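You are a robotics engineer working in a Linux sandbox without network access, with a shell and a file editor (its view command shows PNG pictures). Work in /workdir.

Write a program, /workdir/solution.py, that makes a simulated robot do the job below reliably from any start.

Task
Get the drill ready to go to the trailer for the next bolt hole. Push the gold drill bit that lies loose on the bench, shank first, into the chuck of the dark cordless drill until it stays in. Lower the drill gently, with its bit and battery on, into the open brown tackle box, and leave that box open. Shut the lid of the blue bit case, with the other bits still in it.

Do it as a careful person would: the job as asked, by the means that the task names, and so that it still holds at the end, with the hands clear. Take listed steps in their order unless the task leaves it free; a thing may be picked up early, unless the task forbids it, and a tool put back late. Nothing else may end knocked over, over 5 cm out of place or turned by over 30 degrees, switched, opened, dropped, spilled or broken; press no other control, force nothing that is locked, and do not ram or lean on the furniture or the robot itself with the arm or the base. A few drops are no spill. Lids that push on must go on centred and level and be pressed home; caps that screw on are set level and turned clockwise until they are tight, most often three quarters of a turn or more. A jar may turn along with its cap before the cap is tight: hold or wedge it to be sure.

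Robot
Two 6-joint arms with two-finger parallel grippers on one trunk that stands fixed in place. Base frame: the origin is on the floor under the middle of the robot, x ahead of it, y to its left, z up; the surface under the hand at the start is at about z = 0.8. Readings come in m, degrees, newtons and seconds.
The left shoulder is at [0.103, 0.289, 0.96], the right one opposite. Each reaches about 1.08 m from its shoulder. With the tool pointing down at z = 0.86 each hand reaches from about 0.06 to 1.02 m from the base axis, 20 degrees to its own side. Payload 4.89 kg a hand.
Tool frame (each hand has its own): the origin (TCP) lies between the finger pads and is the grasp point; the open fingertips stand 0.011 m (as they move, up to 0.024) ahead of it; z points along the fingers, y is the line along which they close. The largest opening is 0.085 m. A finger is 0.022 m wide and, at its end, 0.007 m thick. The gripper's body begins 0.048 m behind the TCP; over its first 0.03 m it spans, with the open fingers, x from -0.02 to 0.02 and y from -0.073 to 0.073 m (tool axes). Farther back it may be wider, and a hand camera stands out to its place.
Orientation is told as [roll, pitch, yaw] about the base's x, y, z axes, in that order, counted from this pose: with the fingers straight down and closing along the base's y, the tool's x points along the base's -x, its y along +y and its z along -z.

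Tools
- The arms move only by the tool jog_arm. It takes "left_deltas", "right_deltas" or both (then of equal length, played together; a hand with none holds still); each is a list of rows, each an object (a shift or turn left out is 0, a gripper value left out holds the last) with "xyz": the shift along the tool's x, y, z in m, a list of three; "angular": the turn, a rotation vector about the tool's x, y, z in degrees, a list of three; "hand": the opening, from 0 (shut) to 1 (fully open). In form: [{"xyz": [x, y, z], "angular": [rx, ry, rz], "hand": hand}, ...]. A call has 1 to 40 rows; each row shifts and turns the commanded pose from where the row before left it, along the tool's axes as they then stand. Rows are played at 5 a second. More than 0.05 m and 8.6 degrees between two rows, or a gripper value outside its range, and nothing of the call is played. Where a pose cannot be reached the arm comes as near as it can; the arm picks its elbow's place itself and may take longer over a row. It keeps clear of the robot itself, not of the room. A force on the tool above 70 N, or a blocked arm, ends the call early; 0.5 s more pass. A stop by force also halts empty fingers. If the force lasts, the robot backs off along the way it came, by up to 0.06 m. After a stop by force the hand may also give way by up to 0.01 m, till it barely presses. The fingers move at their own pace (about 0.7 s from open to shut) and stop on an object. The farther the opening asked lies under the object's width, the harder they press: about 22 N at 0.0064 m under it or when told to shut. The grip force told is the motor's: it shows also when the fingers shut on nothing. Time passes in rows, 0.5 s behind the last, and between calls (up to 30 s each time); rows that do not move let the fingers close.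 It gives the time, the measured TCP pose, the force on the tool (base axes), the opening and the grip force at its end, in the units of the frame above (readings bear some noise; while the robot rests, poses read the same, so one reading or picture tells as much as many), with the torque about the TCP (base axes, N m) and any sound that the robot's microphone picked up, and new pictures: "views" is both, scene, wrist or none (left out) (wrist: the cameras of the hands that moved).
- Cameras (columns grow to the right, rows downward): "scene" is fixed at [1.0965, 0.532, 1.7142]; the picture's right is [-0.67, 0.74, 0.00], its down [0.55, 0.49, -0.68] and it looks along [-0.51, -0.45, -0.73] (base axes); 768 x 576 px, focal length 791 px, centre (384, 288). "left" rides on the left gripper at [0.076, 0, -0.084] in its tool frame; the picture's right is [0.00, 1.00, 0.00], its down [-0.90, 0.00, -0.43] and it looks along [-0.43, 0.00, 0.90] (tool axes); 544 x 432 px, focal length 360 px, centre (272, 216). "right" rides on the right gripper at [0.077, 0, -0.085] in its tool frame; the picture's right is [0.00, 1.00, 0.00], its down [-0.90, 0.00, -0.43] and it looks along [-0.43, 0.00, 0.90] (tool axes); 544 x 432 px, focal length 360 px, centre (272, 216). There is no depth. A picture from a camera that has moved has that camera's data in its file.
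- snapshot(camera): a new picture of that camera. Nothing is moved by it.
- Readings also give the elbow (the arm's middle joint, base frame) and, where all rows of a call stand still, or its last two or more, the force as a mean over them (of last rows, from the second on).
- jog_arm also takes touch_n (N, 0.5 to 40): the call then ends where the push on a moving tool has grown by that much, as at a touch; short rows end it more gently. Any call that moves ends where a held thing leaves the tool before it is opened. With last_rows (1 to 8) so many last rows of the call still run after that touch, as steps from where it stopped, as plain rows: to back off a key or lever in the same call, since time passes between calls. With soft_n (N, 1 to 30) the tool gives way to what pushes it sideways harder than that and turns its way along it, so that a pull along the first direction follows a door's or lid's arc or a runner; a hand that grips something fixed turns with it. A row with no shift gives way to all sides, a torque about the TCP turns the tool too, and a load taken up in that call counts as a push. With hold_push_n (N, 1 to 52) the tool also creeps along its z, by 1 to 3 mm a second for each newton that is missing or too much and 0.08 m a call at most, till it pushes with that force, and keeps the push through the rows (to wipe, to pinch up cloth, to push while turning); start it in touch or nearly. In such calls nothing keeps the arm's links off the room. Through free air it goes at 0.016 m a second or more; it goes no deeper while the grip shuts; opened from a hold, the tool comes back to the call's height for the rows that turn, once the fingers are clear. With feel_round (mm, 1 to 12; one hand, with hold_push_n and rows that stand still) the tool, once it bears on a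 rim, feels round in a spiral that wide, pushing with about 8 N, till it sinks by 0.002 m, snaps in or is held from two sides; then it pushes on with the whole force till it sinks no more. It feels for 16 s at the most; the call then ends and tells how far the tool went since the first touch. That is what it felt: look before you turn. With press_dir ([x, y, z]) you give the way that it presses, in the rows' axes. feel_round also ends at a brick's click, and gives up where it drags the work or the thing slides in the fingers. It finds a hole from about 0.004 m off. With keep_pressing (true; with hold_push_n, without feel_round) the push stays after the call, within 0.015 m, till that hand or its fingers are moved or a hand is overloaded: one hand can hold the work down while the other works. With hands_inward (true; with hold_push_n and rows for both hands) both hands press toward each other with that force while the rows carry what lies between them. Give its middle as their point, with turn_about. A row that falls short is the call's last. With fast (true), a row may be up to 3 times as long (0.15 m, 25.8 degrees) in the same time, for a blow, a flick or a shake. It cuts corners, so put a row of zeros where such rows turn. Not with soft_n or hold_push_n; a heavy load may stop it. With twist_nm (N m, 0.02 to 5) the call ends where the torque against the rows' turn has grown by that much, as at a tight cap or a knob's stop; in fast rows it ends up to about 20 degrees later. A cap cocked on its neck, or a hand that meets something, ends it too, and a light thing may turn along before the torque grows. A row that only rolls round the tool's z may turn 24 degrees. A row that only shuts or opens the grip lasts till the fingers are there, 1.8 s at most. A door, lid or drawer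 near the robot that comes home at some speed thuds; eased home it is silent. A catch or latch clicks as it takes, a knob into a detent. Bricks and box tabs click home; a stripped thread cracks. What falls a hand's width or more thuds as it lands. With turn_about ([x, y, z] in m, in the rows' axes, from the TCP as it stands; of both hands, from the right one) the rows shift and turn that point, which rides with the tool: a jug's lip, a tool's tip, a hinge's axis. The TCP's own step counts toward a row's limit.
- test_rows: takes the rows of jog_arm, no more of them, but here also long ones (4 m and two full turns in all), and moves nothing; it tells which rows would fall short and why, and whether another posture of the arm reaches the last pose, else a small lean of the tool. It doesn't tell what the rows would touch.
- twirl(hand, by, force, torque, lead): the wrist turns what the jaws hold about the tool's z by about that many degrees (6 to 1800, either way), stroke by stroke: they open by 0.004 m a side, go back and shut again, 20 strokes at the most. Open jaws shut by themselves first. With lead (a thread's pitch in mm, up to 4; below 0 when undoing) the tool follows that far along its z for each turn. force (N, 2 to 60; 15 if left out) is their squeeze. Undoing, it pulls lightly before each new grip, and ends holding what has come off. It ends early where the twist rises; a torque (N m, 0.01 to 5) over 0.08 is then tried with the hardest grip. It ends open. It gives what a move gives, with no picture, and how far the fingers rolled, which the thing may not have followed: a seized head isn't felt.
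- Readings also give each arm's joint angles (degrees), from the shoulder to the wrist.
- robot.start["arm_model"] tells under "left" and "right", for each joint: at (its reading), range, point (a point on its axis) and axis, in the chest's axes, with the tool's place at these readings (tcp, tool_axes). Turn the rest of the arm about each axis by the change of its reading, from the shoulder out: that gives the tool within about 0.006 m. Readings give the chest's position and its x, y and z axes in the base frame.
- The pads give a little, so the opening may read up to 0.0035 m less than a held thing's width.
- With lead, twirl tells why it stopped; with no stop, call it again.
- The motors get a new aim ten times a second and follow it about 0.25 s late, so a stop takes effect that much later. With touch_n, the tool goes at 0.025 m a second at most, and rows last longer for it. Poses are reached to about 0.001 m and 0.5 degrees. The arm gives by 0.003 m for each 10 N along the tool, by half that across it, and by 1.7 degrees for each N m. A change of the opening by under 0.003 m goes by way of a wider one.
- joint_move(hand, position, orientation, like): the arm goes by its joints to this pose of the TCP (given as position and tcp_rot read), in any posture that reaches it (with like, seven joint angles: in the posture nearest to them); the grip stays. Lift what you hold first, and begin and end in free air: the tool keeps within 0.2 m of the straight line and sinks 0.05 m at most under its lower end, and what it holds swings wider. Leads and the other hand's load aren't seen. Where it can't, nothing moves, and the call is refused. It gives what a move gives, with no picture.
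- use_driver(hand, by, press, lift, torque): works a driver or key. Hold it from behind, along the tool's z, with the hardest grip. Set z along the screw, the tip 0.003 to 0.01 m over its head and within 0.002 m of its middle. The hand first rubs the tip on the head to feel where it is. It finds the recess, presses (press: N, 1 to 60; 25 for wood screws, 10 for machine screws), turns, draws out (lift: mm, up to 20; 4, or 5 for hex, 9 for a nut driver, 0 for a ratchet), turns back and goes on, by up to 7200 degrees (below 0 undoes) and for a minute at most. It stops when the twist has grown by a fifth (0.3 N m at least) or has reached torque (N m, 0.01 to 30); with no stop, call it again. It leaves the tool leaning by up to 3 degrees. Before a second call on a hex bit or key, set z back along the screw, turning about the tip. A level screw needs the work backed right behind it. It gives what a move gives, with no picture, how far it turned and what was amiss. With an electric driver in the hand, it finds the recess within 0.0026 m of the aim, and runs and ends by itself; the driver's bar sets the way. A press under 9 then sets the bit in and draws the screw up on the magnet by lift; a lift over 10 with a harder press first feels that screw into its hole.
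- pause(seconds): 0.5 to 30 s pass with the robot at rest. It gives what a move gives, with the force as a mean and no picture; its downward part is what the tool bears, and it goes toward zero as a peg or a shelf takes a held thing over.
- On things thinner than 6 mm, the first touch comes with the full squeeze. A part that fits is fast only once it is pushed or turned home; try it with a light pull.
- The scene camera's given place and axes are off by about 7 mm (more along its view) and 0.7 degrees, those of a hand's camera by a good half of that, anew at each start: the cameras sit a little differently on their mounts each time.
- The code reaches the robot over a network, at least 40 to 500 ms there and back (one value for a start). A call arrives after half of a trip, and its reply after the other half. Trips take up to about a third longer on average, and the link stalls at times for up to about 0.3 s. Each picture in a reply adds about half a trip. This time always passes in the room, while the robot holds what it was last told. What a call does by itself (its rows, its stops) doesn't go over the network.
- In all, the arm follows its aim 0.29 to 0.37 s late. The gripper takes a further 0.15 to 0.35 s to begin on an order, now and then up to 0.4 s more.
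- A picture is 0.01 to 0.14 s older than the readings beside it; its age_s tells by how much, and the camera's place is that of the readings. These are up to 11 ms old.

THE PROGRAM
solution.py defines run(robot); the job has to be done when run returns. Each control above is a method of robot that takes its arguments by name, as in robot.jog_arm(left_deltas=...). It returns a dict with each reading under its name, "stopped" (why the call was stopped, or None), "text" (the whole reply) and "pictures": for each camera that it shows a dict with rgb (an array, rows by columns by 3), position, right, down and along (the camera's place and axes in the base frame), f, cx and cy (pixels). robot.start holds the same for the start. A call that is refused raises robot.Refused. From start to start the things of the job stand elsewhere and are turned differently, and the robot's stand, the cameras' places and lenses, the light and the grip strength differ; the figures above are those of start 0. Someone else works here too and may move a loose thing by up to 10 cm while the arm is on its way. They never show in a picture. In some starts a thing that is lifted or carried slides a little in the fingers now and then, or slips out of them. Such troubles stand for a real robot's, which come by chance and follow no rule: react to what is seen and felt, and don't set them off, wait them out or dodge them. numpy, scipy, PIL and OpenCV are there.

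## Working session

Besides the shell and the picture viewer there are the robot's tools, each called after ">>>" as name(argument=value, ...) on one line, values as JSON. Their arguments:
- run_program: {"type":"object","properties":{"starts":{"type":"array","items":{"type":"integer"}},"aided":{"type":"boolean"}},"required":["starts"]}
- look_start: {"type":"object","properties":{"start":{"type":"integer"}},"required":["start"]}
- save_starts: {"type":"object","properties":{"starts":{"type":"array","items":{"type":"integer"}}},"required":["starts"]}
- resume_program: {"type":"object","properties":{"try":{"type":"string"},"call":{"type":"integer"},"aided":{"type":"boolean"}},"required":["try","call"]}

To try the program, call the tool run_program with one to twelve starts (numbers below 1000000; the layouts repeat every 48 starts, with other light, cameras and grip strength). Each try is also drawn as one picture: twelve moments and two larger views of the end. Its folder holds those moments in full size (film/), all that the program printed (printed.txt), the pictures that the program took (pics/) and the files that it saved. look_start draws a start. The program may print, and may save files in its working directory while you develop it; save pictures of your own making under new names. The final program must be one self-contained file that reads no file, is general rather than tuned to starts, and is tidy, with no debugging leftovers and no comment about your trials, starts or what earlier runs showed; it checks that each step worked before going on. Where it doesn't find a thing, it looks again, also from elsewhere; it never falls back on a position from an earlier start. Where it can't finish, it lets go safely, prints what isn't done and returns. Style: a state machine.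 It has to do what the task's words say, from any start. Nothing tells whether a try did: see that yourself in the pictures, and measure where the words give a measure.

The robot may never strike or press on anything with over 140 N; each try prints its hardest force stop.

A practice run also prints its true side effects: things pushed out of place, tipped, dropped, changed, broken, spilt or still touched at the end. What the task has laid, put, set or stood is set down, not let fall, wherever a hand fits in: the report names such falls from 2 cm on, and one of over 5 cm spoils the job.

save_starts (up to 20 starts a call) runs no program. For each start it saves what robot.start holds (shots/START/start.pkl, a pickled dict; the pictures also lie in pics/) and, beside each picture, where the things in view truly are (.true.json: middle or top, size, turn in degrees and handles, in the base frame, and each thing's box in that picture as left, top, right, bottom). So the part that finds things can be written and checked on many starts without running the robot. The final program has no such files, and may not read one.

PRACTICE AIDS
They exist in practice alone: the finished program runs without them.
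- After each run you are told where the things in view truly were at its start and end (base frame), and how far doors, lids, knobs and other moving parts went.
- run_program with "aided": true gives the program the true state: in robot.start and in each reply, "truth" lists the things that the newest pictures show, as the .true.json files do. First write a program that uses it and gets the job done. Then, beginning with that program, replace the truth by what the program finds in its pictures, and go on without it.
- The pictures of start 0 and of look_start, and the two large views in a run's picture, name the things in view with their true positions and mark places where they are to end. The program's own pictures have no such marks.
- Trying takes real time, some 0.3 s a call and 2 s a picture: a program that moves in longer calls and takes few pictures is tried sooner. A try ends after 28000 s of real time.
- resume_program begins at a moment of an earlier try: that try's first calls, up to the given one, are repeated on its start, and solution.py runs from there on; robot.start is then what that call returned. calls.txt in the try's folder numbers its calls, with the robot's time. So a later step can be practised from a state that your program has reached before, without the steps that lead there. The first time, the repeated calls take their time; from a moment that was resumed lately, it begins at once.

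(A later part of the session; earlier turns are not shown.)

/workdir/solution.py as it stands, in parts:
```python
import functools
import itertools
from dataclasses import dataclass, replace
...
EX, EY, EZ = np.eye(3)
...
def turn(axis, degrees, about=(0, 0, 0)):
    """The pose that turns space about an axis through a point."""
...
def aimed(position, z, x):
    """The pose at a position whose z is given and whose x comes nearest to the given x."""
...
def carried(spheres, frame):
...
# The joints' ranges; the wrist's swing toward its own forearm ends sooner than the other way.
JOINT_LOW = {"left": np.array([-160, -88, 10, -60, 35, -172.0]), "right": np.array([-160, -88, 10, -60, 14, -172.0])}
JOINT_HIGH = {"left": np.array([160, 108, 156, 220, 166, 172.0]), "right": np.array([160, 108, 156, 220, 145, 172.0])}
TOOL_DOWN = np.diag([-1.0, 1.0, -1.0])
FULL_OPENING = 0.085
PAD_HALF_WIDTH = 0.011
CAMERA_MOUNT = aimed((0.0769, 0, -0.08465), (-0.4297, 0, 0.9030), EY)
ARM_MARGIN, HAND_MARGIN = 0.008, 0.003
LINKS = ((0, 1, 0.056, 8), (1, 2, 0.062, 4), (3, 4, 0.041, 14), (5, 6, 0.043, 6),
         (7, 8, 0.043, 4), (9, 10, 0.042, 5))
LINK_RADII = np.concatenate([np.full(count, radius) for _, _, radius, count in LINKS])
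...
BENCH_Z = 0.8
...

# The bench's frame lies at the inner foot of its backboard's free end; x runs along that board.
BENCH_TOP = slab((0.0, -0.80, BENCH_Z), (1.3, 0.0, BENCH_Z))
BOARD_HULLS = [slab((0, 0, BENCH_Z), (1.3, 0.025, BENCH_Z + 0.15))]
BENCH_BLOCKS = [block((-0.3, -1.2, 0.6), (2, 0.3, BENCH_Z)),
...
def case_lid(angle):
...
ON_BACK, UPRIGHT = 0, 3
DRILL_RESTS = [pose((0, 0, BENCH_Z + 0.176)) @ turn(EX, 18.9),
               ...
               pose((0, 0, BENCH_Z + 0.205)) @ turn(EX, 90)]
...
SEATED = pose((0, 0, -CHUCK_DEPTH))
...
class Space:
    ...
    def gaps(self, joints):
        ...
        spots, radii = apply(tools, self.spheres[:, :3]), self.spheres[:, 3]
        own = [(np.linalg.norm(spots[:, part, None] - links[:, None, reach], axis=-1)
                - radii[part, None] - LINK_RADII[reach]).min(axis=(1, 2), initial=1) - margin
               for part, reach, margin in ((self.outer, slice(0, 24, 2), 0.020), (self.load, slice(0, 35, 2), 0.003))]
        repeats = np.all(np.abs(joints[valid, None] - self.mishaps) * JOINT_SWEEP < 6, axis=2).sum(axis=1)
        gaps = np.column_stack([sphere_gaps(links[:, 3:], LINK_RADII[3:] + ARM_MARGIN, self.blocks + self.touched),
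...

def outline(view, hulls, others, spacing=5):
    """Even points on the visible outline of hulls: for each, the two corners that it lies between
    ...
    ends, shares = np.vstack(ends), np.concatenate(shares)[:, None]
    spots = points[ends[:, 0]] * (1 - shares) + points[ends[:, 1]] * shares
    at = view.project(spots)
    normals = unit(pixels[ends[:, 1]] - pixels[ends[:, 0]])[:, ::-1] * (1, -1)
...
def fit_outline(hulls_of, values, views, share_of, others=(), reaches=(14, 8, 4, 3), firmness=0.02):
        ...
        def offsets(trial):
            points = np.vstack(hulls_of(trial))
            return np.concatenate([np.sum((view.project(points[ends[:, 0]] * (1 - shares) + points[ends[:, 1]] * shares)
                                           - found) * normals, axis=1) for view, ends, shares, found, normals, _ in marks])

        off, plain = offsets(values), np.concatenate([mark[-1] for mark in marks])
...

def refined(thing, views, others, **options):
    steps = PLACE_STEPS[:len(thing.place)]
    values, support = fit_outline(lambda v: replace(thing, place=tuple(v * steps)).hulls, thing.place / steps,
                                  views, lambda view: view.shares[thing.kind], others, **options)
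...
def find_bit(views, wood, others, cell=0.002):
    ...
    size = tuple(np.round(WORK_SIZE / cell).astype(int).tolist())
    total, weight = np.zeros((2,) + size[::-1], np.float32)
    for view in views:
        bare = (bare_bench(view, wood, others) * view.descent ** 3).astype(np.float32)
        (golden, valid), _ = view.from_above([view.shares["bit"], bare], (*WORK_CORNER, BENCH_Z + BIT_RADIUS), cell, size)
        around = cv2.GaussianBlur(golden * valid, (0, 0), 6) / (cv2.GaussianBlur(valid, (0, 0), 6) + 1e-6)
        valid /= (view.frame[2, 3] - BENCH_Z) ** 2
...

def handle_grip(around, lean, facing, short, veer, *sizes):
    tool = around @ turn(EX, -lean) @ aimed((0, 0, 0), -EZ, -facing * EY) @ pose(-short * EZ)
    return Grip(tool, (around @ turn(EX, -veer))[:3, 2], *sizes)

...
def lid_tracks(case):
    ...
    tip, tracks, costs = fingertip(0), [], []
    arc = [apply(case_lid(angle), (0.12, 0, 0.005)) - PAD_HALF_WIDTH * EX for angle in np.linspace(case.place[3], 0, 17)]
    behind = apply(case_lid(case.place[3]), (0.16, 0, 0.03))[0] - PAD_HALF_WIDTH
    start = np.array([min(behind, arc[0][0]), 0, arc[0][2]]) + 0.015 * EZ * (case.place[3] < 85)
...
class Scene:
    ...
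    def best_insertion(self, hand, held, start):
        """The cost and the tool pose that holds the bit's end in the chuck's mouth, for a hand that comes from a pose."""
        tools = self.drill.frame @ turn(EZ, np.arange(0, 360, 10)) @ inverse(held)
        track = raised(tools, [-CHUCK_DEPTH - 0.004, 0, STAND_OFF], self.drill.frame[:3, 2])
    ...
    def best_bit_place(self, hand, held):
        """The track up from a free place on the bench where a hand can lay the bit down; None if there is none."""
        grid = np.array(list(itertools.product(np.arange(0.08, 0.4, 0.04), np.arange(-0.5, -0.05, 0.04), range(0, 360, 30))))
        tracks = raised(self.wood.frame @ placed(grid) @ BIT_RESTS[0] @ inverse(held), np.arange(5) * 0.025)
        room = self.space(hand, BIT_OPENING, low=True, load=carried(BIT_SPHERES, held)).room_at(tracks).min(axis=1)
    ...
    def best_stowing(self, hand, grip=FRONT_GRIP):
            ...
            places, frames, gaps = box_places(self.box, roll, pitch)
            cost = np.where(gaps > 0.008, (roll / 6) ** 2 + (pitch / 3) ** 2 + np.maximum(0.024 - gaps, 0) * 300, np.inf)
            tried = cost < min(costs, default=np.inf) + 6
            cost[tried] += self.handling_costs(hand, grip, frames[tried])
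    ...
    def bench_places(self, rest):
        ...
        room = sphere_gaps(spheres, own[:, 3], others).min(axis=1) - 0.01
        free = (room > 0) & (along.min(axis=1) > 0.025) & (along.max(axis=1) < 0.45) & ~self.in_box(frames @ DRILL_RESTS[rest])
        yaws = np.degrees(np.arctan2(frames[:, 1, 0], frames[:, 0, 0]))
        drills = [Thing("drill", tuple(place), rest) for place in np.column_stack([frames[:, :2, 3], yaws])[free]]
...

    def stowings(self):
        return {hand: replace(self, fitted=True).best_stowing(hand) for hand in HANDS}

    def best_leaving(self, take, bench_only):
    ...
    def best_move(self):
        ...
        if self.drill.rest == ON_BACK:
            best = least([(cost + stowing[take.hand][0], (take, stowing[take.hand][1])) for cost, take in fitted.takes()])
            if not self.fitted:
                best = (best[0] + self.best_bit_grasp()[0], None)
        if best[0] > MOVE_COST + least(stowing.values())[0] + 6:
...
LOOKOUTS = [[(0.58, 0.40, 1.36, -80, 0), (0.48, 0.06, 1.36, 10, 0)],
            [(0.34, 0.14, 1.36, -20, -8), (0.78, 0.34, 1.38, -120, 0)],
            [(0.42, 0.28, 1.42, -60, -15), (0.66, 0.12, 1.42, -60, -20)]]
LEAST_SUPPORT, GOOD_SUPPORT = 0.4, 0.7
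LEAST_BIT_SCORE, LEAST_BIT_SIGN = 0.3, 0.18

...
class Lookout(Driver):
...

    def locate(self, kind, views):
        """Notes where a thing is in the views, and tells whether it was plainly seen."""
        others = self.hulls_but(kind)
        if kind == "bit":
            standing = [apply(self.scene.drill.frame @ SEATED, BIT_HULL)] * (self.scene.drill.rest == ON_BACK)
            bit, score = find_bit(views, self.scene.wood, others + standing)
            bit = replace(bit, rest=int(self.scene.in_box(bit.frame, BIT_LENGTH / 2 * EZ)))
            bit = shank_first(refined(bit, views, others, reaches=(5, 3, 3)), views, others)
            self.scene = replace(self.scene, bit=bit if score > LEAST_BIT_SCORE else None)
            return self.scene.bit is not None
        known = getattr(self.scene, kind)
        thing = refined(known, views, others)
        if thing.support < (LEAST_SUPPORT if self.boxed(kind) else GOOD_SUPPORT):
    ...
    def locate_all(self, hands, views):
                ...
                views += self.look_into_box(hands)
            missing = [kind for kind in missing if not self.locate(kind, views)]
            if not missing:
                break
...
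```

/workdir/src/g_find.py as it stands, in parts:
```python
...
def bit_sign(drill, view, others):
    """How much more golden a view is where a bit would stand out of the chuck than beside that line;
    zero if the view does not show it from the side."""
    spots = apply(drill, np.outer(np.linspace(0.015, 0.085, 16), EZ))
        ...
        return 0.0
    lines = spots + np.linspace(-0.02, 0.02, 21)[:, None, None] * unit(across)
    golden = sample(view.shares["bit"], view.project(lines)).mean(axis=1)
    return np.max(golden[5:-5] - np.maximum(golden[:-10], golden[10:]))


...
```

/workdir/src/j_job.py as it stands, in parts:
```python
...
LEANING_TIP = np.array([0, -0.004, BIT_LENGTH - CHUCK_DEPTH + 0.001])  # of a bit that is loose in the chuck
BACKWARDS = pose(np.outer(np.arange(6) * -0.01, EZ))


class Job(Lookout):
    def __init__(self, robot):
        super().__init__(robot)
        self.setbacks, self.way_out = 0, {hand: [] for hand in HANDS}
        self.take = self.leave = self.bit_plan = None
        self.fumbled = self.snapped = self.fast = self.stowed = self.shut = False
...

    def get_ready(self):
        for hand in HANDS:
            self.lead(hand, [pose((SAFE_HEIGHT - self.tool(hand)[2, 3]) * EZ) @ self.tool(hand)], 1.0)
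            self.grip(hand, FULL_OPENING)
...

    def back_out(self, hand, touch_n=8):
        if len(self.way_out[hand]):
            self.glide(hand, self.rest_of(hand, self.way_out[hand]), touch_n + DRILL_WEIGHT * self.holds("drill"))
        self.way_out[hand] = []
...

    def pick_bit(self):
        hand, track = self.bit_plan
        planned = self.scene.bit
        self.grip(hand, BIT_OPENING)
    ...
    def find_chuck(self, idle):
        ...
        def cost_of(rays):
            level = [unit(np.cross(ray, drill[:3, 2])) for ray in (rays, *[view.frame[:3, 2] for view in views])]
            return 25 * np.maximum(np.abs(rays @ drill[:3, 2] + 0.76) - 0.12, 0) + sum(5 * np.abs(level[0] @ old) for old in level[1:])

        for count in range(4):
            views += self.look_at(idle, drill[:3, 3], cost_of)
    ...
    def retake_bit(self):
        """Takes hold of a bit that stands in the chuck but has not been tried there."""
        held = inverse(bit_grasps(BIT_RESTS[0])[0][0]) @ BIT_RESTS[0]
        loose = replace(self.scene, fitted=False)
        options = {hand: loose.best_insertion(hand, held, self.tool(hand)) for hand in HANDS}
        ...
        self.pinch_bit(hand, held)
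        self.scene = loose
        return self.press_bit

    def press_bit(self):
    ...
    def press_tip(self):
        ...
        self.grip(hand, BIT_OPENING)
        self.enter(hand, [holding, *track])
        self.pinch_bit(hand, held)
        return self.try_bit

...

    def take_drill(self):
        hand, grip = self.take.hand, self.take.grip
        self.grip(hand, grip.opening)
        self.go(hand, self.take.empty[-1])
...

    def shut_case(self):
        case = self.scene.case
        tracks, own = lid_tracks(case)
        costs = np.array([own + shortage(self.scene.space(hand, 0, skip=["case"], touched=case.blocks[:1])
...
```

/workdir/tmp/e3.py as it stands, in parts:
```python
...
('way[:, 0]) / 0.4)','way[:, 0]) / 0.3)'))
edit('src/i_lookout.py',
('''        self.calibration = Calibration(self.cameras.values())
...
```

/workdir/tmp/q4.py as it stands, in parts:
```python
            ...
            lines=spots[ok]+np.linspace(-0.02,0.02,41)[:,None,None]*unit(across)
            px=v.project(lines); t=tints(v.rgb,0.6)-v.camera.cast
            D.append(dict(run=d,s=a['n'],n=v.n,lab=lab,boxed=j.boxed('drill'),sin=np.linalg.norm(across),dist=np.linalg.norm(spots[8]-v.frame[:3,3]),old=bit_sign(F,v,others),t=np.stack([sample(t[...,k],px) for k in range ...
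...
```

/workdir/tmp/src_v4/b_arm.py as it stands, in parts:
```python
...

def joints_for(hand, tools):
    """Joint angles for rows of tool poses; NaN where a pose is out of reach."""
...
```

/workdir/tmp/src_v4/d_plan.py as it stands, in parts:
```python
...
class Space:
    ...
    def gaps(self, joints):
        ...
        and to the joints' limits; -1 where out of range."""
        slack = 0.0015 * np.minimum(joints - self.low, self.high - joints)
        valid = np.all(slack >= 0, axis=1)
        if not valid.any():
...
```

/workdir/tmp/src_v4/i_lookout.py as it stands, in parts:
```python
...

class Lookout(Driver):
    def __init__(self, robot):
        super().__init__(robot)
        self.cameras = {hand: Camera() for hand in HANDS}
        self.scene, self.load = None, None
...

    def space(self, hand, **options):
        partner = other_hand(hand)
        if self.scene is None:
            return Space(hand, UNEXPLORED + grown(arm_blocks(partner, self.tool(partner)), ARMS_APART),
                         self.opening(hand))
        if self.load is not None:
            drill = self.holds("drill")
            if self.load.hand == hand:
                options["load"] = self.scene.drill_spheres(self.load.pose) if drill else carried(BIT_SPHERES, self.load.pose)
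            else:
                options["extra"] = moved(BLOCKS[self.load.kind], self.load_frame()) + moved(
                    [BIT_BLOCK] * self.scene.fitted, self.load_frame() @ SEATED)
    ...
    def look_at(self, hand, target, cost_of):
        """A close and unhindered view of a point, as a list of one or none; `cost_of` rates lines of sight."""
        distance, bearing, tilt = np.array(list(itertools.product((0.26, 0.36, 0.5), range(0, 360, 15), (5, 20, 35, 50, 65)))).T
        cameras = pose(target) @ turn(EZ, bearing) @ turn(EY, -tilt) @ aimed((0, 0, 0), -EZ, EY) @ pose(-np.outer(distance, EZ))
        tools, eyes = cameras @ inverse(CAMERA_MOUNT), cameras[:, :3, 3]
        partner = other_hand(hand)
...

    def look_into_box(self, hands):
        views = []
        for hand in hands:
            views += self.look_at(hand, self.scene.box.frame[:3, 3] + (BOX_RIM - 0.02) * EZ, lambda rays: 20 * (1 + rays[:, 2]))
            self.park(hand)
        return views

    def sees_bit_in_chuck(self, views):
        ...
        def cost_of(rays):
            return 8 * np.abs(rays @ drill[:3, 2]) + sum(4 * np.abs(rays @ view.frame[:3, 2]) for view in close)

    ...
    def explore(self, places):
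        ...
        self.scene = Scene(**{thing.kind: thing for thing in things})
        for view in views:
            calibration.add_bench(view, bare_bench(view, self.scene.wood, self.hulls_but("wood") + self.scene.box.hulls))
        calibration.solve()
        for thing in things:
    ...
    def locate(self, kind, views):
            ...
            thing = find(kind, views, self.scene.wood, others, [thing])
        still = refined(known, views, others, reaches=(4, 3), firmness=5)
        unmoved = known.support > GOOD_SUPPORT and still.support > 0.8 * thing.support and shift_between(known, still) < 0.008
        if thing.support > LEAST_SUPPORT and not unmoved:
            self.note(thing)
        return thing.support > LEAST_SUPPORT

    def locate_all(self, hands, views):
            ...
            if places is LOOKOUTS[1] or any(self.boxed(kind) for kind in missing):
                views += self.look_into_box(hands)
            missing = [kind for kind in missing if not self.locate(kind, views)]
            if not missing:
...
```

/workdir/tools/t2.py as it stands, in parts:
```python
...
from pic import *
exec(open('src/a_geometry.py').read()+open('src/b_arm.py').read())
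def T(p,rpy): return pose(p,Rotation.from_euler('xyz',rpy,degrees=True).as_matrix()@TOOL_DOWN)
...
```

```bash
cd /workdir; sed -n '95,101p' runs/039_start48553/calls.txt | cut -c1-300; cat > tmp/q6.py <<'E'
exec(open('/workdir/tools/replay.py').read())
R=Run('039_start48553'); a=R.state(96); b=R.state(98)
a=Fake([e for e in R.L if e['kind']=='state' and e['n']==96][-1]); b=Fake([e for e in R.L if e['kind']=='state' and e['n']==98][0])
h='right'; print(a.take.hand, joints_for(h,a.tool(h)[None]), joints_for(h,b.tool(h)[None]), joints_for(h,a.take.empty[-1:]))
a.openings[h]=a.take.grip.opening
P=a.space(h).path(a.tool(h),a.take.empty[-1]); J=joints_for(h,P); print(len(P)); 
for piece in pieces(a.tool(h),P,0.25,62.5): print(joints_for(h,piece[-1:]), gap(piece[-1],b.tool(h)))
print(show(b.tool(h)))
E
python tmp/q6.py
```

```text
95 241.3 s jog_arm
96 242.8 s jog_arm
97 249.3 s jog_arm
98 252.9 s jog_arm
99 260.8 s jog_arm
100 263.2 s jog_arm
101 264.6 s pause
right [[-64.21 -30.47  72.21  36.48  72.77 107.14]] [[-45.09 -35.66  60.11  23.62  79.19 120.18]] [[ 10.63  31.47 124.17 175.43  25.04  69.44]]
116
[[-29.12 -35.78  59.75  25.8   81.07 111.7 ]] (np.float64(0.04195064415440578), np.float64(7.908259827675227))
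[[-25.26 -30.16  62.35  36.45  76.34 118.47]] (np.float64(0.04969137118762844), np.float64(19.065310659166236))
[[-17.63 -17.19  75.34  65.7   65.55 108.17]] (np.float64(0.2617228079452529), np.float64(22.42157736790344))
[[-8.83 -2.17 90.39 99.56 53.05 96.24]] (np.float64(0.4646380936735774), np.float64(31.932223032192127))
[[  0.7   14.22 106.83 136.51  39.41  83.2 ]] (np.float64(0.6136731253983794), np.float64(45.06960701202113))
[[ 10.63  31.47 124.17 175.43  25.04  69.44]] (np.float64(0.6833226646225178), np.float64(60.08521213527481))
[ 194.9 -301.2 1422.9] [-103.1  134.4    3.3]
```

```bash
cd /workdir; cp -r src tmp/src_v5; cat tools/ed.py; cat > tmp/e1.py <<'E'
exec(open('/workdir/tools/ed.py').read())
edit('b_arm','''def joints_for(hand, tools):''','''def wrist_reach(joints):
    """How far out the wrist stands; where this is small, the arm cannot follow the tool sideways."""
    lift, elbow, pitch = np.radians(joints).T[1:4]
    return UPPER_ARM * np.sin(lift) + FOREARM * np.sin(lift + elbow) + WRIST_AHEAD * np.cos(lift + elbow - pitch)


def joints_for(hand, tools):''')
edit('d_plan','''        slack = 0.0015 * np.minimum(joints - self.low, self.high - joints)
''','''        slack = np.column_stack([0.0015 * np.minimum(joints - self.low, self.high - joints),
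                                 0.5 * (wrist_reach(joints) - 0.06)])
''')
edit('g_find','''    """How much more golden a view is where a bit would stand out of the chuck than beside that line;
    zero if the view does not show it from the side."""''','''    """How much yellower a view is where a bit would stand out of the chuck than on both sides of
    that line; zero if the view does not show it from the side."""''')
edit('g_find','''    lines = spots + np.linspace(-0.02, 0.02, 21)[:, None, None] * unit(across)
    golden = sample(view.shares["bit"], view.project(lines)).mean(axis=1)
    return np.max(golden[5:-5] - np.maximum(golden[:-10], golden[10:]))
''','''    lines = spots + np.linspace(-0.02, 0.02, 41)[:, None, None] * unit(across)
    blue = sample(view.tint[..., 2], view.project(lines))
    return np.median(np.minimum(blue[:-18], blue[18:]) - blue[9:-9], axis=1).max()
''')
edit('i_lookout','''    def look_into_box(self, hands):
        views = []
        for hand in hands:
            views += self.look_at(hand, self.scene.box.frame[:3, 3] + (BOX_RIM - 0.02) * EZ, lambda rays: 20 * (1 + rays[:, 2]))
            self.park(hand)
        return views
''','''    def look_down_on(self, hands, thing):
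        """Close views from straight above a thing's place."""
        views = []
        for hand in hands:
            views += self.look_at(hand, np.array([*thing.place[:2], BOX_RIM - 0.02]), lambda rays: 20 * (1 + rays[:, 2]))
            self.park(hand)
        return views
''')
edit('i_lookout','''sum(4 * np.abs(rays @ view.frame[:3, 2]) for view in close)''','''sum(6 * (rays @ view.frame[:3, 2]) ** 8 for view in close)''')
edit('i_lookout','''        still = refined(known, views, others, reaches=(4, 3), firmness=5)
        unmoved = known.support > GOOD_SUPPORT and still.support > 0.8 * thing.support and shift_between(known, still) < 0.008
        if thing.support > LEAST_SUPPORT and not unmoved:
            self.note(thing)
        return thing.support > LEAST_SUPPORT
''','''        if thing.support < LEAST_SUPPORT:
            return False
        near = refined(known, views, others, reaches=(4, 3), firmness=5)
        if known.support > GOOD_SUPPORT and near.support > 0.8 * thing.support and shift_between(known, near) < 0.008:
            thing = replace(near, support=known.support)
        self.note(thing)
        return True
''')
edit('i_lookout','''                views += self.look_into_box(hands)
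''','''                views += self.look_down_on(hands, self.scene.box)
            if places is LOOKOUTS[1] and "drill" in missing and not self.boxed("drill"):
                views += self.look_down_on(hands, self.scene.drill)
''')
edit('j_job','''        held = inverse(bit_grasps(BIT_RESTS[0])[0][0]) @ BIT_RESTS[0]
''','''        held = inverse(bit_grasps(BIT_RESTS[0])[0][0] @ DEEPER) @ BIT_RESTS[0]
''')
edit('j_job','''        self.scene = loose
        return self.press_bit
''','''        self.scene, self.snapped = loose, False
        return self.try_bit
''')
edit('j_job','''        self.enter(hand, [holding, *track])
        self.pinch_bit(hand, held)
''','''        self.enter(hand, [holding @ DEEPER, *track])
        self.pinch_bit(hand, inverse(DEEPER) @ held)
''')
edit('j_job','''BACKWARDS = pose(np.outer(np.arange(6) * -0.01, EZ))
''','''BACKWARDS = pose(np.outer(np.arange(6) * -0.01, EZ))
DEEPER = pose(0.005 * EZ)  # a bit that stands free is taken farther from the fingertips than one that lies
''')
E
python tmp/e1.py; sed -i "s/t=tints(v.rgb,0.6)-v.camera.cast/t=v.tint/" tmp/q4.py; python tmp/q4.py; python tmp/q5.py | head -4
```

```text
def edit(p,*pairs):
    s=open(p).read()
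    for a,b in pairs:
        assert s.count(a)==1,(p,a,s.count(a))
        s=s.replace(a,b)
    open(p,'w').write(s)
def cut(p,a,b,new):
    s=open(p).read(); i=s.index(a); j=s.index(b,i) if b else len(s); open(p,'w').write(s[:i]+new+s[j:])
1147 543
old      neg top [0.26 0.15 0.14 0.14 0.13] pos q [-0.    0.05  0.17  0.41] box near [0.06 0.1  0.11 0.12 0.2 ] 48092 [0.12, 0.11, 0.06, 0.1]
yel      neg top [0.07 0.05 0.05 0.04 0.03] pos q [0.   0.05 0.08 0.15] box near [0.13 0.13 0.14 0.14 0.14] 48092 [0.13, 0.13, 0.14, 0.14]
rb       neg top [0.11 0.09 0.08 0.08 0.07] pos q [0.01 0.04 0.08 0.18] box near [0.18 0.18 0.18 0.19 0.19] 48092 [0.19, 0.18, 0.2, 0.18]
yel_med  neg top [0.05 0.04 0.03 0.03 0.02] pos q [-0.    0.04  0.08  0.15] box near [0.13 0.13 0.14 0.14 0.15] 48092 [0.14, 0.13, 0.13, 0.14]Traceback (most recent call last):
  File "/workdir/tmp/e1.py", line 2, in <module>
    edit('b_arm','''def joints_for(hand, tools):''','''def wrist_reach(joints):
    ~~~~^^^^^^^^^^^^^^^^^^^^^^^^^^^^^^^^^^^^^^^^^^^^^^^^^^^^^^^^^^^^^^^^^^^^^^^
        """How far out the wrist stands; where this is small, the arm cannot follow the tool sideways."""
        ^^^^^^^^^^^^^^^^^^^^^^^^^^^^^^^^^^^^^^^^^^^^^^^^^^^^^^^^^^^^^^^^^^^^^^^^^^^^^^^^^^^^^^^^^^^^^^^^^
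    ...<3 lines>...
    
    
    def joints_for(hand, tools):''')
    ^^^^^^^^^^^^^^^^^^^^^^^^^^^^^^^^
  File "<string>", line 2, in edit
FileNotFoundError: [Errno 2] No such file or directory: 'b_arm'
```

```bash
cd /workdir; sed -i "1a _e=edit\ndef edit(n,a,b): _e('/workdir/src/%s.py'%n,(a,b))" tmp/e1.py; cat >> tmp/e1.py <<'E'
edit('i_lookout','LEAST_BIT_SCORE, LEAST_BIT_SIGN = 0.3, 0.18','LEAST_BIT_SCORE, LEAST_BIT_SIGN = 0.3, 0.085')
E
python tmp/e1.py; cat >> tools/ed.py <<'E'
def sub(n,a,b): edit('/workdir/src/%s.py'%n,(a,b))
E
cat > tmp/q7.py <<'E'
exec(open('/workdir/tools/replay.py').read())
for h in HANDS:
    T=np.array([PARKED[h]]+[hand_over(h,*p) for L in LOOKOUTS for p in L]); print(h,wrist_reach(joints_for(h,T)))
R=Run('039_start48553'); a=Fake([e for e in R.L if e['kind']=='state' and e['n']==96][-1]); h='right'
a.openings[h]=a.take.grip.opening
P=a.space(h).path(a.tool(h),a.take.empty[-1]); J=joints_for(h,P); print(len(P),wrist_reach(J).min(),np.abs(np.diff(J,axis=0)).max(0))
# per survey: the best sign of the views that were taken
import collections
D=pickle.load(open('/workdir/tmp/signs.pkl','rb')); G=collections.defaultdict(list)
for x in D:
    if x['sin']>0.3: b=x['t'][...,2]; G[x['run'],x['s'],x['lab']].append(np.median(np.minimum(b[:-18],b[18:])-b[9:-9],axis=1).max())
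print(np.sort([max(v) for k,v in G.items() if k[2]])[:12], np.sort([max(v) for k,v in G.items() if not k[2]])[-5:])
E
python tmp/q7.py
```

```text
left [0.14 0.5  0.54 0.41  nan 0.42  nan]
right [0.14 0.5  0.54 0.41  nan 0.42  nan]
108 0.14436997512725983 [0.8  0.96 0.87 1.98 0.79 0.57]
[0.12 0.13 0.13 0.13 0.13 0.13 0.14 0.14 0.14 0.14 0.15 0.15] [0.02 0.03 0.03 0.04 0.05]
```

```bash
cd /workdir; cat > tmp/q8.py <<'E'
exec(open('/workdir/tools/replay.py').read())
import os
def fakeview(h,tool):
    F=tool@CAMERA_MOUNT
    pic=dict(rgb=np.zeros((432,544,3),np.uint8),position=F[:3,3],right=F[:3,0],down=F[:3,1],along=F[:3,2],f=360,cx=272,cy=216)
    return View(Camera(),pic,0.085,[])
scenes=[]
for d in sorted(os.listdir('/workdir/runs')):
    if d[:3] in('032','037','039'):
        R=Run(d); scenes.append([Fake(e) for e in R.L if e['kind']=='state' and e['name']=='decide'][0])
g=np.array([(x,y,0.86) for x in np.arange(0.4,1.1,0.04) for y in np.arange(-0.35,0.45,0.04)])
pts=[]
for j in scenes:
    q=apply(inverse(j.scene.wood.frame),g); k=(q[:,0]>0)&(q[:,0]<0.68)&(q[:,1]<0)&(q[:,1]>-0.8); k&=depth_in(j.scene.box.hulls,g)<-0.04; pts.append(g[k])
def cover(places):
    out=[]
    V=[fakeview(h,hand_over(h,*p)) for h in HANDS for p in places]
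    for j,P in zip(scenes,pts):
        o=[corners(s) for s in j.scene.box.blocks]+j.scene.wood.hulls
        out.append(np.sum([in_sight(v,P,o)&(np.linalg.norm(P-v.frame[:3,3],axis=1)<0.85) for v in V],axis=0))
    return np.concatenate(out)
base=cover([(0.30, 0.44, 1.38, -42, 18)]+LOOKOUTS[0]); print('first round: unseen %.3f once %.3f'%((base==0).mean(),(base==1).mean()))
for p in (LOOKOUTS[1][0],LOOKOUTS[2][0]): c=cover([p]); print(p,(np.minimum(base+c,2)).mean())
opts=[]
sp={h:Space(h,UNEXPLORED+grown(arm_blocks(other_hand(h),PARKED[other_hand(h)]),ARMS_APART),0.085) for h in HANDS}
for p in itertools.product((0.6,0.68,0.76,0.84),(0.05,0.2,0.35,0.5),(1.37,),(-100,-70,-40,-10,20),(15,28,40)):
    if min(sp[h].room_at(hand_over(h,*p)) for h in HANDS)>0.022: opts.append((p,cover([p])))
print(len(opts)); cur=base
for _ in range(3):
    r=sorted(opts,key=lambda o:-np.minimum(cur+o[1],2).mean()); print([(o[0],round(np.minimum(cur+o[1],2).mean(),3)) for o in r[:4]]); cur=cur+r[0][1]; print((cur==0).mean(),(cur==1).mean())
E
time python tmp/q8.py
```

```text
first round: unseen 0.088 once 0.092
(0.34, 0.14, 1.36, -20, -8) 1.7389617340112389
(0.42, 0.28, 1.42, -60, -15) 1.7397645169922398
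121
[((0.68, 0.2, 1.37, -40, 15), np.float64(1.938)), ((0.76, 0.2, 1.37, -10, 28), np.float64(1.936)), ((0.76, 0.2, 1.37, -40, 28), np.float64(1.934)), ((0.68, 0.2, 1.37, -10, 15), np.float64(1.934))]
0.010302381589510303 0.041477120685041474
[((0.76, 0.2, 1.37, -40, 28), np.float64(1.977)), ((0.76, 0.2, 1.37, -10, 28), np.float64(1.976)), ((0.76, 0.2, 1.37, -40, 40), np.float64(1.975)), ((0.68, 0.2, 1.37, -40, 28), np.float64(1.973))]
0.006154669521006155 0.010703773080010704
[((0.76, 0.5, 1.37, -40, 28), np.float64(1.984)), ((0.84, 0.2, 1.37, -40, 40), np.float64(1.984)), ((0.68, 0.5, 1.37, -40, 15), np.float64(1.983)), ((0.76, 0.5, 1.37, -10, 28), np.float64(1.983))]
0.004147712068504148 0.008027829810008028
real	0m26.192s
user	0m25.102s
sys	0m0.703s
```

```bash
cd /workdir; cat > tmp/q9.py <<'E'
exec(open('/workdir/tools/replay.py').read())
import os,collections
S=collections.defaultdict(list)
for d in sorted(os.listdir('/workdir/runs')):
    if d[:3] in('030','032','037','038','039'):
        R=Run(d)
        for e in R.L:
            if e['kind']=='state' and e['name']=='decide':
                j=Fake(e)
                for k in ('wood','box','case','drill','bit'):
                    t=getattr(j.scene,k)
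                    if t is not None and not j.holds(k): S[k+'*'*j.boxed(k)+('shut' if k=='case' and t.place[3]<10 else '')].append((round(t.support,2),d,e['n']))
for k,v in S.items():
    v=sorted(v); u={}
    for a in v: u.setdefault(a[1],a)
    print(k,len(v),list(u.values())[:5],np.median([a[0] for a in v]))
E
python tmp/q9.py
```

```text
wood 288 [(0.54, '039_start48553', 32), (0.56, '039_start48604', 31), (0.57, '032_start19', 32), (0.58, '030_start30', 33), (0.58, '039_start48191', 32)] 0.63
box 288 [(0.61, '038_start43', 334), (0.71, '032_start15', 32), (0.73, '038_start42', 393), (0.76, '038_start40', 401), (0.77, '030_start11', 32)] 0.83
case 244 [(0.84, '038_start45', 521), (0.88, '032_start24', 31), (0.91, '037_start26', 33), (0.91, '039_start48388', 33), (0.92, '032_start18', 33)] 0.95
drill 176 [(0.72, '038_start41', 335), (0.74, '038_start45', 287), (0.77, '030_start14', 175), (0.77, '030_start30', 258), (0.77, '038_start43', 83)] 0.835
bit 115 [(0.61, '038_start44', 388), (0.93, '039_start48437', 32), (0.97, '032_start16', 32), (0.98, '038_start40', 83), (0.98, '039_start48486', 32)] 1.0
drill* 93 [(0.64, '037_start36', 278), (0.65, '032_start23', 359), (0.65, '037_start23', 313), (0.65, '038_start41', 447), (0.66, '039_start48290', 343)] 0.72
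caseshut 44 [(0.92, '030_start14', 329), (0.92, '037_start32', 274), (0.92, '037_start35', 353), (0.94, '030_start11', 344), (0.94, '030_start9', 487)] 0.95
```

```bash
cd /workdir; cat > tmp/e2.py <<'E'
exec(open('/workdir/tools/ed.py').read())
sub('i_lookout','''            [(0.34, 0.14, 1.36, -20, -8), (0.78, 0.34, 1.38, -120, 0)],
            [(0.42, 0.28, 1.42, -60, -15), (0.66, 0.12, 1.42, -60, -20)]]
LEAST_SUPPORT, GOOD_SUPPORT = 0.4, 0.7
''','''            [(0.34, 0.14, 1.36, -20, -8), (0.68, 0.20, 1.37, -40, 15)],
            [(0.42, 0.28, 1.42, -60, -15), (0.76, 0.20, 1.37, -10, 28)]]
LEAST_SUPPORT, FAIR_SUPPORT, GOOD_SUPPORT = 0.4, 0.6, 0.7
''')
sub('i_lookout','''    def locate(self, kind, views):
        """Notes where a thing is in the views, and tells whether it was plainly seen."""
        others = self.hulls_but(kind)
        if kind == "bit":
            standing = [apply(self.scene.drill.frame @ SEATED, BIT_HULL)] * (self.scene.drill.rest == ON_BACK)
            bit, score = find_bit(views, self.scene.wood, others + standing)
            bit = replace(bit, rest=int(self.scene.in_box(bit.frame, BIT_LENGTH / 2 * EZ)))
            bit = shank_first(refined(bit, views, others, reaches=(5, 3, 3)), views, others)
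            self.scene = replace(self.scene, bit=bit if score > LEAST_BIT_SCORE else None)
            return self.scene.bit is not None
        known = getattr(self.scene, kind)
''','''    def locate_bit(self, views):
        """Notes where the loose bit lies in the views, and tells whether it was seen."""
        others, drill = self.hulls_but("bit"), self.scene.drill
        standing = [apply(drill.frame @ SEATED, BIT_HULL)] * (drill.rest == ON_BACK)
        bit, score = find_bit(views, self.scene.wood, others + standing)
        bit = replace(bit, rest=int(self.scene.in_box(bit.frame, BIT_LENGTH / 2 * EZ)))
        bit = shank_first(refined(bit, views, others, reaches=(5, 3, 3)), views, others)
        self.scene = replace(self.scene, bit=bit if score > LEAST_BIT_SCORE else None)
        return self.scene.bit is not None

    def locate(self, kind, views, enough):
        """Notes where a thing is in the views, and tells whether enough of its outline was seen."""
        if kind == "bit":
            return self.locate_bit(views)
        known, others = getattr(self.scene, kind), self.hulls_but(kind)
''')
sub('i_lookout','''        if thing.support < LEAST_SUPPORT:
            return False
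''','''        if thing.support < (LEAST_SUPPORT if self.boxed(kind) else enough):
            return False
''')
sub('i_lookout','''            missing = [kind for kind in missing if not self.locate(kind, views)]
''','''            enough = LEAST_SUPPORT if places is LOOKOUTS[-1] else FAIR_SUPPORT
            missing = [kind for kind in missing if not self.locate(kind, views, enough)]
''')
E
python tmp/e2.py; tools/mk.sh; awk 'length>120' solution.py | wc -l; awk 'length>120 {print FILENAME":"FNR": "length}' src/*.py | tr '\n' ' '
python - <<'E'
import re,ast
s=open('/workdir/solution.py').read(); t=ast.parse(s)
names=set()
for n in ast.walk(t):
    if isinstance(n,(ast.FunctionDef,ast.ClassDef)): names.add(n.name)
    if isinstance(n,ast.Name) and isinstance(n.ctx,ast.Store) and n.id.isupper(): names.add(n.id)
    if isinstance(n,ast.alias): names.add(n.asname or n.name)
print('\nunused',[n for n in names if len(re.findall(r'\b%s\b'%n,s))<2])
for f in ast.walk(t):
    if isinstance(f,ast.FunctionDef):
        st={n.id for n in ast.walk(f) if isinstance(n,ast.Name) and isinstance(n.ctx,ast.Store)}|{a.arg for a in f.args.args}
        ld={n.id for n in ast.walk(f) if isinstance(n,ast.Name) and isinstance(n.ctx,ast.Load)}
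        if st-ld-{'_','self'}: print(f.name,st-ld-{'_','self'})
E
```

```text
15
src/d_plan.py:91: 122 src/g_find.py:161: 123 src/g_find.py:227: 122 src/h_tasks.py:118: 121 src/h_tasks.py:162: 122 src/h_tasks.py:186: 125 src/h_tasks.py:220: 121 src/h_tasks.py:241: 127 src/h_tasks.py:294: 122 src/i_lookout.py:52: 125 src/i_lookout.py:107: 128 src/i_lookout.py:108: 128 src/i_lookout.py:125: 121 src/i_lookout.py:181: 121 src/j_job.py:179: 135 
unused []
```

```bash
cd /workdir; cat > tmp/e3.py <<'E'
exec(open('/workdir/tools/ed.py').read())
sub('a_geometry','import functools\n','''"""Gets the cordless drill ready: pushes the loose bit into its chuck, lowers the drill into the open
tackle box and shuts the bit case.

All things are found in the hand cameras' pictures, by fitting their shapes to colours and edges.
The job itself is the state machine `Job` at the end of this file:

    survey, decide --> pick_bit, present_bit, insert_bit, press_bit, (press_tip,) try_bit --> survey
                   --> take_drill, carry_drill, set_drill_down --> survey
                   --> shut_case --> survey
                   --> finish

The drill's three states also serve to move it on the bench where its chuck, its handle or the bit
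cannot be got at. A state whose check fails raises `Setback`, which leads through `recover` to a new survey.
"""

import functools
''')
sub('b_arm','''JOINT_LOW = {"left": np.array([-160, -88, 10, -60, 35, -172.0]), "right": np.array([-160, -88, 10, -60, 14, -172.0])}
JOINT_HIGH = {"left": np.array([160, 108, 156, 220, 166, 172.0]), "right": np.array([160, 108, 156, 220, 145, 172.0])}
''','''JOINT_LOW = {"left": np.array([-160, -88, 10, -60, 35, -172.0]),
             "right": np.array([-160, -88, 10, -60, 14, -172.0])}
JOINT_HIGH = {"left": np.array([160, 108, 156, 220, 166, 172.0]),
              "right": np.array([160, 108, 156, 220, 145, 172.0])}
''')
sub('b_arm','''LINKS = ((0, 1''','''# For each link: the two points of `forward` that it joins, its radius and its number of spheres.
LINKS = ((0, 1''')
sub('c_things','''# The bench's frame lies at the inner foot of its backboard's free end; x runs along that board.
''','''# The bench's frame lies at the inner foot of its backboard's free end; x runs along that board.
# Its blocks are the top, the backboard and the steel post.
''')
sub('d_plan','''        own = [(np.linalg.norm(spots[:, part, None] - links[:, None, reach], axis=-1)
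                - radii[part, None] - LINK_RADII[reach]).min(axis=(1, 2), initial=1) - margin
               for part, reach, margin in ((self.outer, slice(0, 24, 2), 0.020), (self.load, slice(0, 35, 2), 0.003))]
''','''        pairs = ((self.outer, slice(0, 24, 2), 0.020), (self.load, slice(0, 35, 2), 0.003))
        own = [(np.linalg.norm(spots[:, part, None] - links[:, None, reach], axis=-1)
                - radii[part, None] - LINK_RADII[reach]).min(axis=(1, 2), initial=1) - margin
               for part, reach, margin in pairs]
''')
sub('g_find','''            return np.concatenate([np.sum((view.project(points[ends[:, 0]] * (1 - shares) + points[ends[:, 1]] * shares)
                                           - found) * normals, axis=1) for view, ends, shares, found, normals, _ in marks])
''','''            return np.concatenate([np.sum((view.project(on_edges(points, ends, shares)) - found) * normals, axis=1)
                                   for view, ends, shares, found, normals, _ in marks])
''')
sub('g_find','''    spots = points[ends[:, 0]] * (1 - shares) + points[ends[:, 1]] * shares
''','''    spots = on_edges(points, ends, shares)
''')
sub('g_find','''def outline(view, hulls''','''def on_edges(points, ends, shares):
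    """The spots that lie given shares of the way between pairs of numbered points."""
    return points[ends[:, 0]] * (1 - shares) + points[ends[:, 1]] * shares


def outline(view, hulls''')
sub('g_find','''        (golden, valid), _ = view.from_above([view.shares["bit"], bare], (*WORK_CORNER, BENCH_Z + BIT_RADIUS), cell, size)
''','''        (golden, valid), _ = view.from_above([view.shares["bit"], bare], corner, cell, size)
''')
sub('g_find','''    total, weight = np.zeros((2,) + size[::-1], np.float32)
''','''    corner = (*WORK_CORNER, BENCH_Z + BIT_RADIUS)
    total, weight = np.zeros((2,) + size[::-1], np.float32)
''')
sub('g_find','''def refined(thing, views, others, **options):
''','''def refined(thing, views, others, **options):
    """A thing with its place fitted to the views; `others` are hulls that may hide it."""
''')
sub('h_tasks','''    arc = [apply(case_lid(angle), (0.12, 0, 0.005)) - PAD_HALF_WIDTH * EX for angle in np.linspace(case.place[3], 0, 17)]
''','''    arc = apply(case_lid(np.linspace(case.place[3], 0, 17)), (0.12, 0, 0.005)) - PAD_HALF_WIDTH * EX
''')
sub('h_tasks','''        """The cost and the tool pose that holds the bit's end in the chuck's mouth, for a hand that comes from a pose."""
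''','''        """The cost and the tool pose that holds the bit's end in the chuck's mouth, coming from a pose."""
''')
sub('h_tasks','''        grid = np.array(list(itertools.product(np.arange(0.08, 0.4, 0.04), np.arange(-0.5, -0.05, 0.04), range(0, 360, 30))))
''','''        grid = list(itertools.product(np.arange(0.08, 0.4, 0.04), np.arange(-0.5, -0.05, 0.04), range(0, 360, 30)))
''')
sub('h_tasks','''            cost = np.where(gaps > 0.008, (roll / 6) ** 2 + (pitch / 3) ** 2 + np.maximum(0.024 - gaps, 0) * 300, np.inf)
''','''            tilt = (roll / 6) ** 2 + (pitch / 3) ** 2
            cost = np.where(gaps > 0.008, tilt + np.maximum(0.024 - gaps, 0) * 300, np.inf)
''')
sub('h_tasks','''        free = (room > 0) & (along.min(axis=1) > 0.025) & (along.max(axis=1) < 0.45) & ~self.in_box(frames @ DRILL_RESTS[rest])
''','''        on_bench = (along.min(axis=1) > 0.025) & (along.max(axis=1) < 0.45)
        free = (room > 0) & on_bench & ~self.in_box(frames @ DRILL_RESTS[rest])
''')
sub('h_tasks','''            best = least([(cost + stowing[take.hand][0], (take, stowing[take.hand][1])) for cost, take in fitted.takes()])
''','''            best = least([(cost + stowing[take.hand][0], (take, stowing[take.hand][1]))
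                          for cost, take in fitted.takes()])
''')
sub('h_tasks','''    def stowings(self):
''','''    def stowings(self):
        """For each hand, the cost and the hold of leaving the fitted drill in the box."""
''')
sub('h_tasks','''def handle_grip(around, lean, facing, short, veer, *sizes):
''','''def handle_grip(around, lean, facing, short, veer, *sizes):
    """The grip that comes down the z of a frame in the handle, leaning and stopping short of its origin."""
''')
sub('i_lookout','''    def space(self, hand, **options):
        partner = other_hand(hand)
        if self.scene is None:
            return Space(hand, UNEXPLORED + grown(arm_blocks(partner, self.tool(partner)), ARMS_APART),
                         self.opening(hand))
        if self.load is not None:
            drill = self.holds("drill")
            if self.load.hand == hand:
                options["load"] = self.scene.drill_spheres(self.load.pose) if drill else carried(BIT_SPHERES, self.load.pose)
            else:
''','''    def space(self, hand):
        """The room for one arm as things stand, with what either hand holds."""
        partner, options = other_hand(hand), {}
        if self.scene is None:
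            return Space(hand, UNEXPLORED + grown(arm_blocks(partner, self.tool(partner)), ARMS_APART),
                         self.opening(hand))
        if self.load is not None:
            drill = self.holds("drill")
            if self.load.hand == hand:
                options["load"] = carried(self.scene.drill_spheres() if drill else BIT_SPHERES, self.load.pose)
            else:
''')
sub('i_lookout','''        distance, bearing, tilt = np.array(list(itertools.product((0.26, 0.36, 0.5), range(0, 360, 15), (5, 20, 35, 50, 65)))).T
        cameras = pose(target) @ turn(EZ, bearing) @ turn(EY, -tilt) @ aimed((0, 0, 0), -EZ, EY) @ pose(-np.outer(distance, EZ))
''','''        options = itertools.product((0.26, 0.36, 0.5), range(0, 360, 15), (5, 20, 35, 50, 65))
        distance, bearing, tilt = np.array(list(options)).T
        sights = turn(EZ, bearing) @ turn(EY, -tilt) @ aimed((0, 0, 0), -EZ, EY)
        cameras = pose(target) @ sights @ pose(-np.outer(distance, EZ))
''')
sub('i_lookout','''        views = []
        for hand in hands:
            views += self.look_at(hand, np.array([*thing.place[:2], BOX_RIM - 0.02]), lambda rays: 20 * (1 + rays[:, 2]))
''','''        views, target = [], np.array([*thing.place[:2], BOX_RIM - 0.02])
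        for hand in hands:
            views += self.look_at(hand, target, lambda rays: 20 * (1 + rays[:, 2]))
''')
sub('i_lookout','''        for view in views:
            calibration.add_bench(view, bare_bench(view, self.scene.wood, self.hulls_but("wood") + self.scene.box.hulls))
''','''        on_bench = self.hulls_but("wood") + self.scene.box.hulls
        for view in views:
            calibration.add_bench(view, bare_bench(view, self.scene.wood, on_bench))
''')
sub('i_lookout','''class Lookout(Driver):
''','''class Lookout(Driver):
    """Knows the scene (None until it is explored) and the load, if a hand holds one."""

''')
sub('j_job','''            level = [unit(np.cross(ray, drill[:3, 2])) for ray in (rays, *[view.frame[:3, 2] for view in views])]
            return 25 * np.maximum(np.abs(rays @ drill[:3, 2] + 0.76) - 0.12, 0) + sum(5 * np.abs(level[0] @ old) for old in level[1:])
''','''            level = [unit(np.cross(ray, drill[:3, 2])) for ray in (rays, *[view.frame[:3, 2] for view in views])]
            off_slant = np.maximum(np.abs(rays @ drill[:3, 2] + 0.76) - 0.12, 0)
            return 25 * off_slant + sum(5 * np.abs(level[0] @ earlier) for earlier in level[1:])
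''')
sub('j_job','''class Job(Lookout):
''','''class Job(Lookout):
    """`fast`, `stowed` and `shut` tell which of the three steps are done; `way_out` holds, for a hand
    in a tight place, the track by which it leaves."""

''')
sub('j_job','''    def get_ready(self):
''','''    def get_ready(self):
        """Lifts both hands above all that may stand on the bench and opens them."""
''')
sub('j_job','''    def pick_bit(self):
''','''    def pick_bit(self):
        """Pinches the lying bit, after two close looks on the way down to it."""
''')
sub('j_job','''    def take_drill(self):
''','''    def take_drill(self):
        """Grips the drill's handle, clear of the trigger, and lifts it."""
''')
sub('j_job','''    def shut_case(self):
''','''    def shut_case(self):
        """Pushes the lid over, then feels and looks that it lies flat on the case."""
''')
sub('j_job','''    def back_out(self, hand, touch_n=8):
''','''    def back_out(self, hand, touch_n=8):
        """Leaves a tight place by the way that was kept for it."""
''')
E
python tmp/e3.py; grep -n "self.space(" src/i_lookout.py src/j_job.py; tools/mk.sh; awk 'length>120' solution.py | wc -l; python - <<'E'
exec(open('/workdir/tools/replay.py').read())
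old={}; exec('\n'.join(open(f).read() for f in sorted(glob.glob('/workdir/tmp/src_v5/[a-z]_*.py'))),old) if 0 else None
c=Thing('case',(0.7,0.3,-45,112.)); a=lid_tracks(c)[0]
arc=np.array([apply(case_lid(angle), (0.12, 0, 0.005)) for angle in np.linspace(112,0,17)]); print(np.abs(arc-apply(case_lid(np.linspace(112,0,17)), (0.12, 0, 0.005))).max(),a.shape)
R=Run('039_start48092'); j=R.state(386); V=R.views(308,386)
print([round(float(bit_sign(j.scene.drill.frame,v,j.hulls_but('drill'))),2) for v in V])
print([j.locate(k,V,0.6) for k in ('box','case','drill','bit')], j.scene.drill)
j=Fake([e for e in R.L if e['kind']=='state' and e['n']==284][0]); print(j.space('right').room_at(j.tool('right')), j.space('left').room_at(j.tool('left')), j.scene.best_bit_place('left',inverse(bit_grasps(BIT_RESTS[0])[0][0])@BIT_RESTS[0]) is not None)
E
```

```text
src/i_lookout.py:66:        space = self.space(hand)
src/i_lookout.py:118:        costs = 10 * distance + cost_of(cameras[:, :3, 2]) + shortage(self.space(hand).room_at(tools) - 0.025)
1
0.0 (54, 20, 4, 4)
[0.0, 0.0, 0.0, 0.0, 0.0, 0.0, 0.0, 0.0, 0.0, 0.14, 0.0, 0.13]
[True, True, True, False] Thing(kind='drill', place=(np.float64(0.8520553307074792), np.float64(-0.16533041481483865), np.float64(346.0571354618883)), rest=0, support=0.7611236045978791)
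0.0383537146449089 0.041753234372305104 True
```

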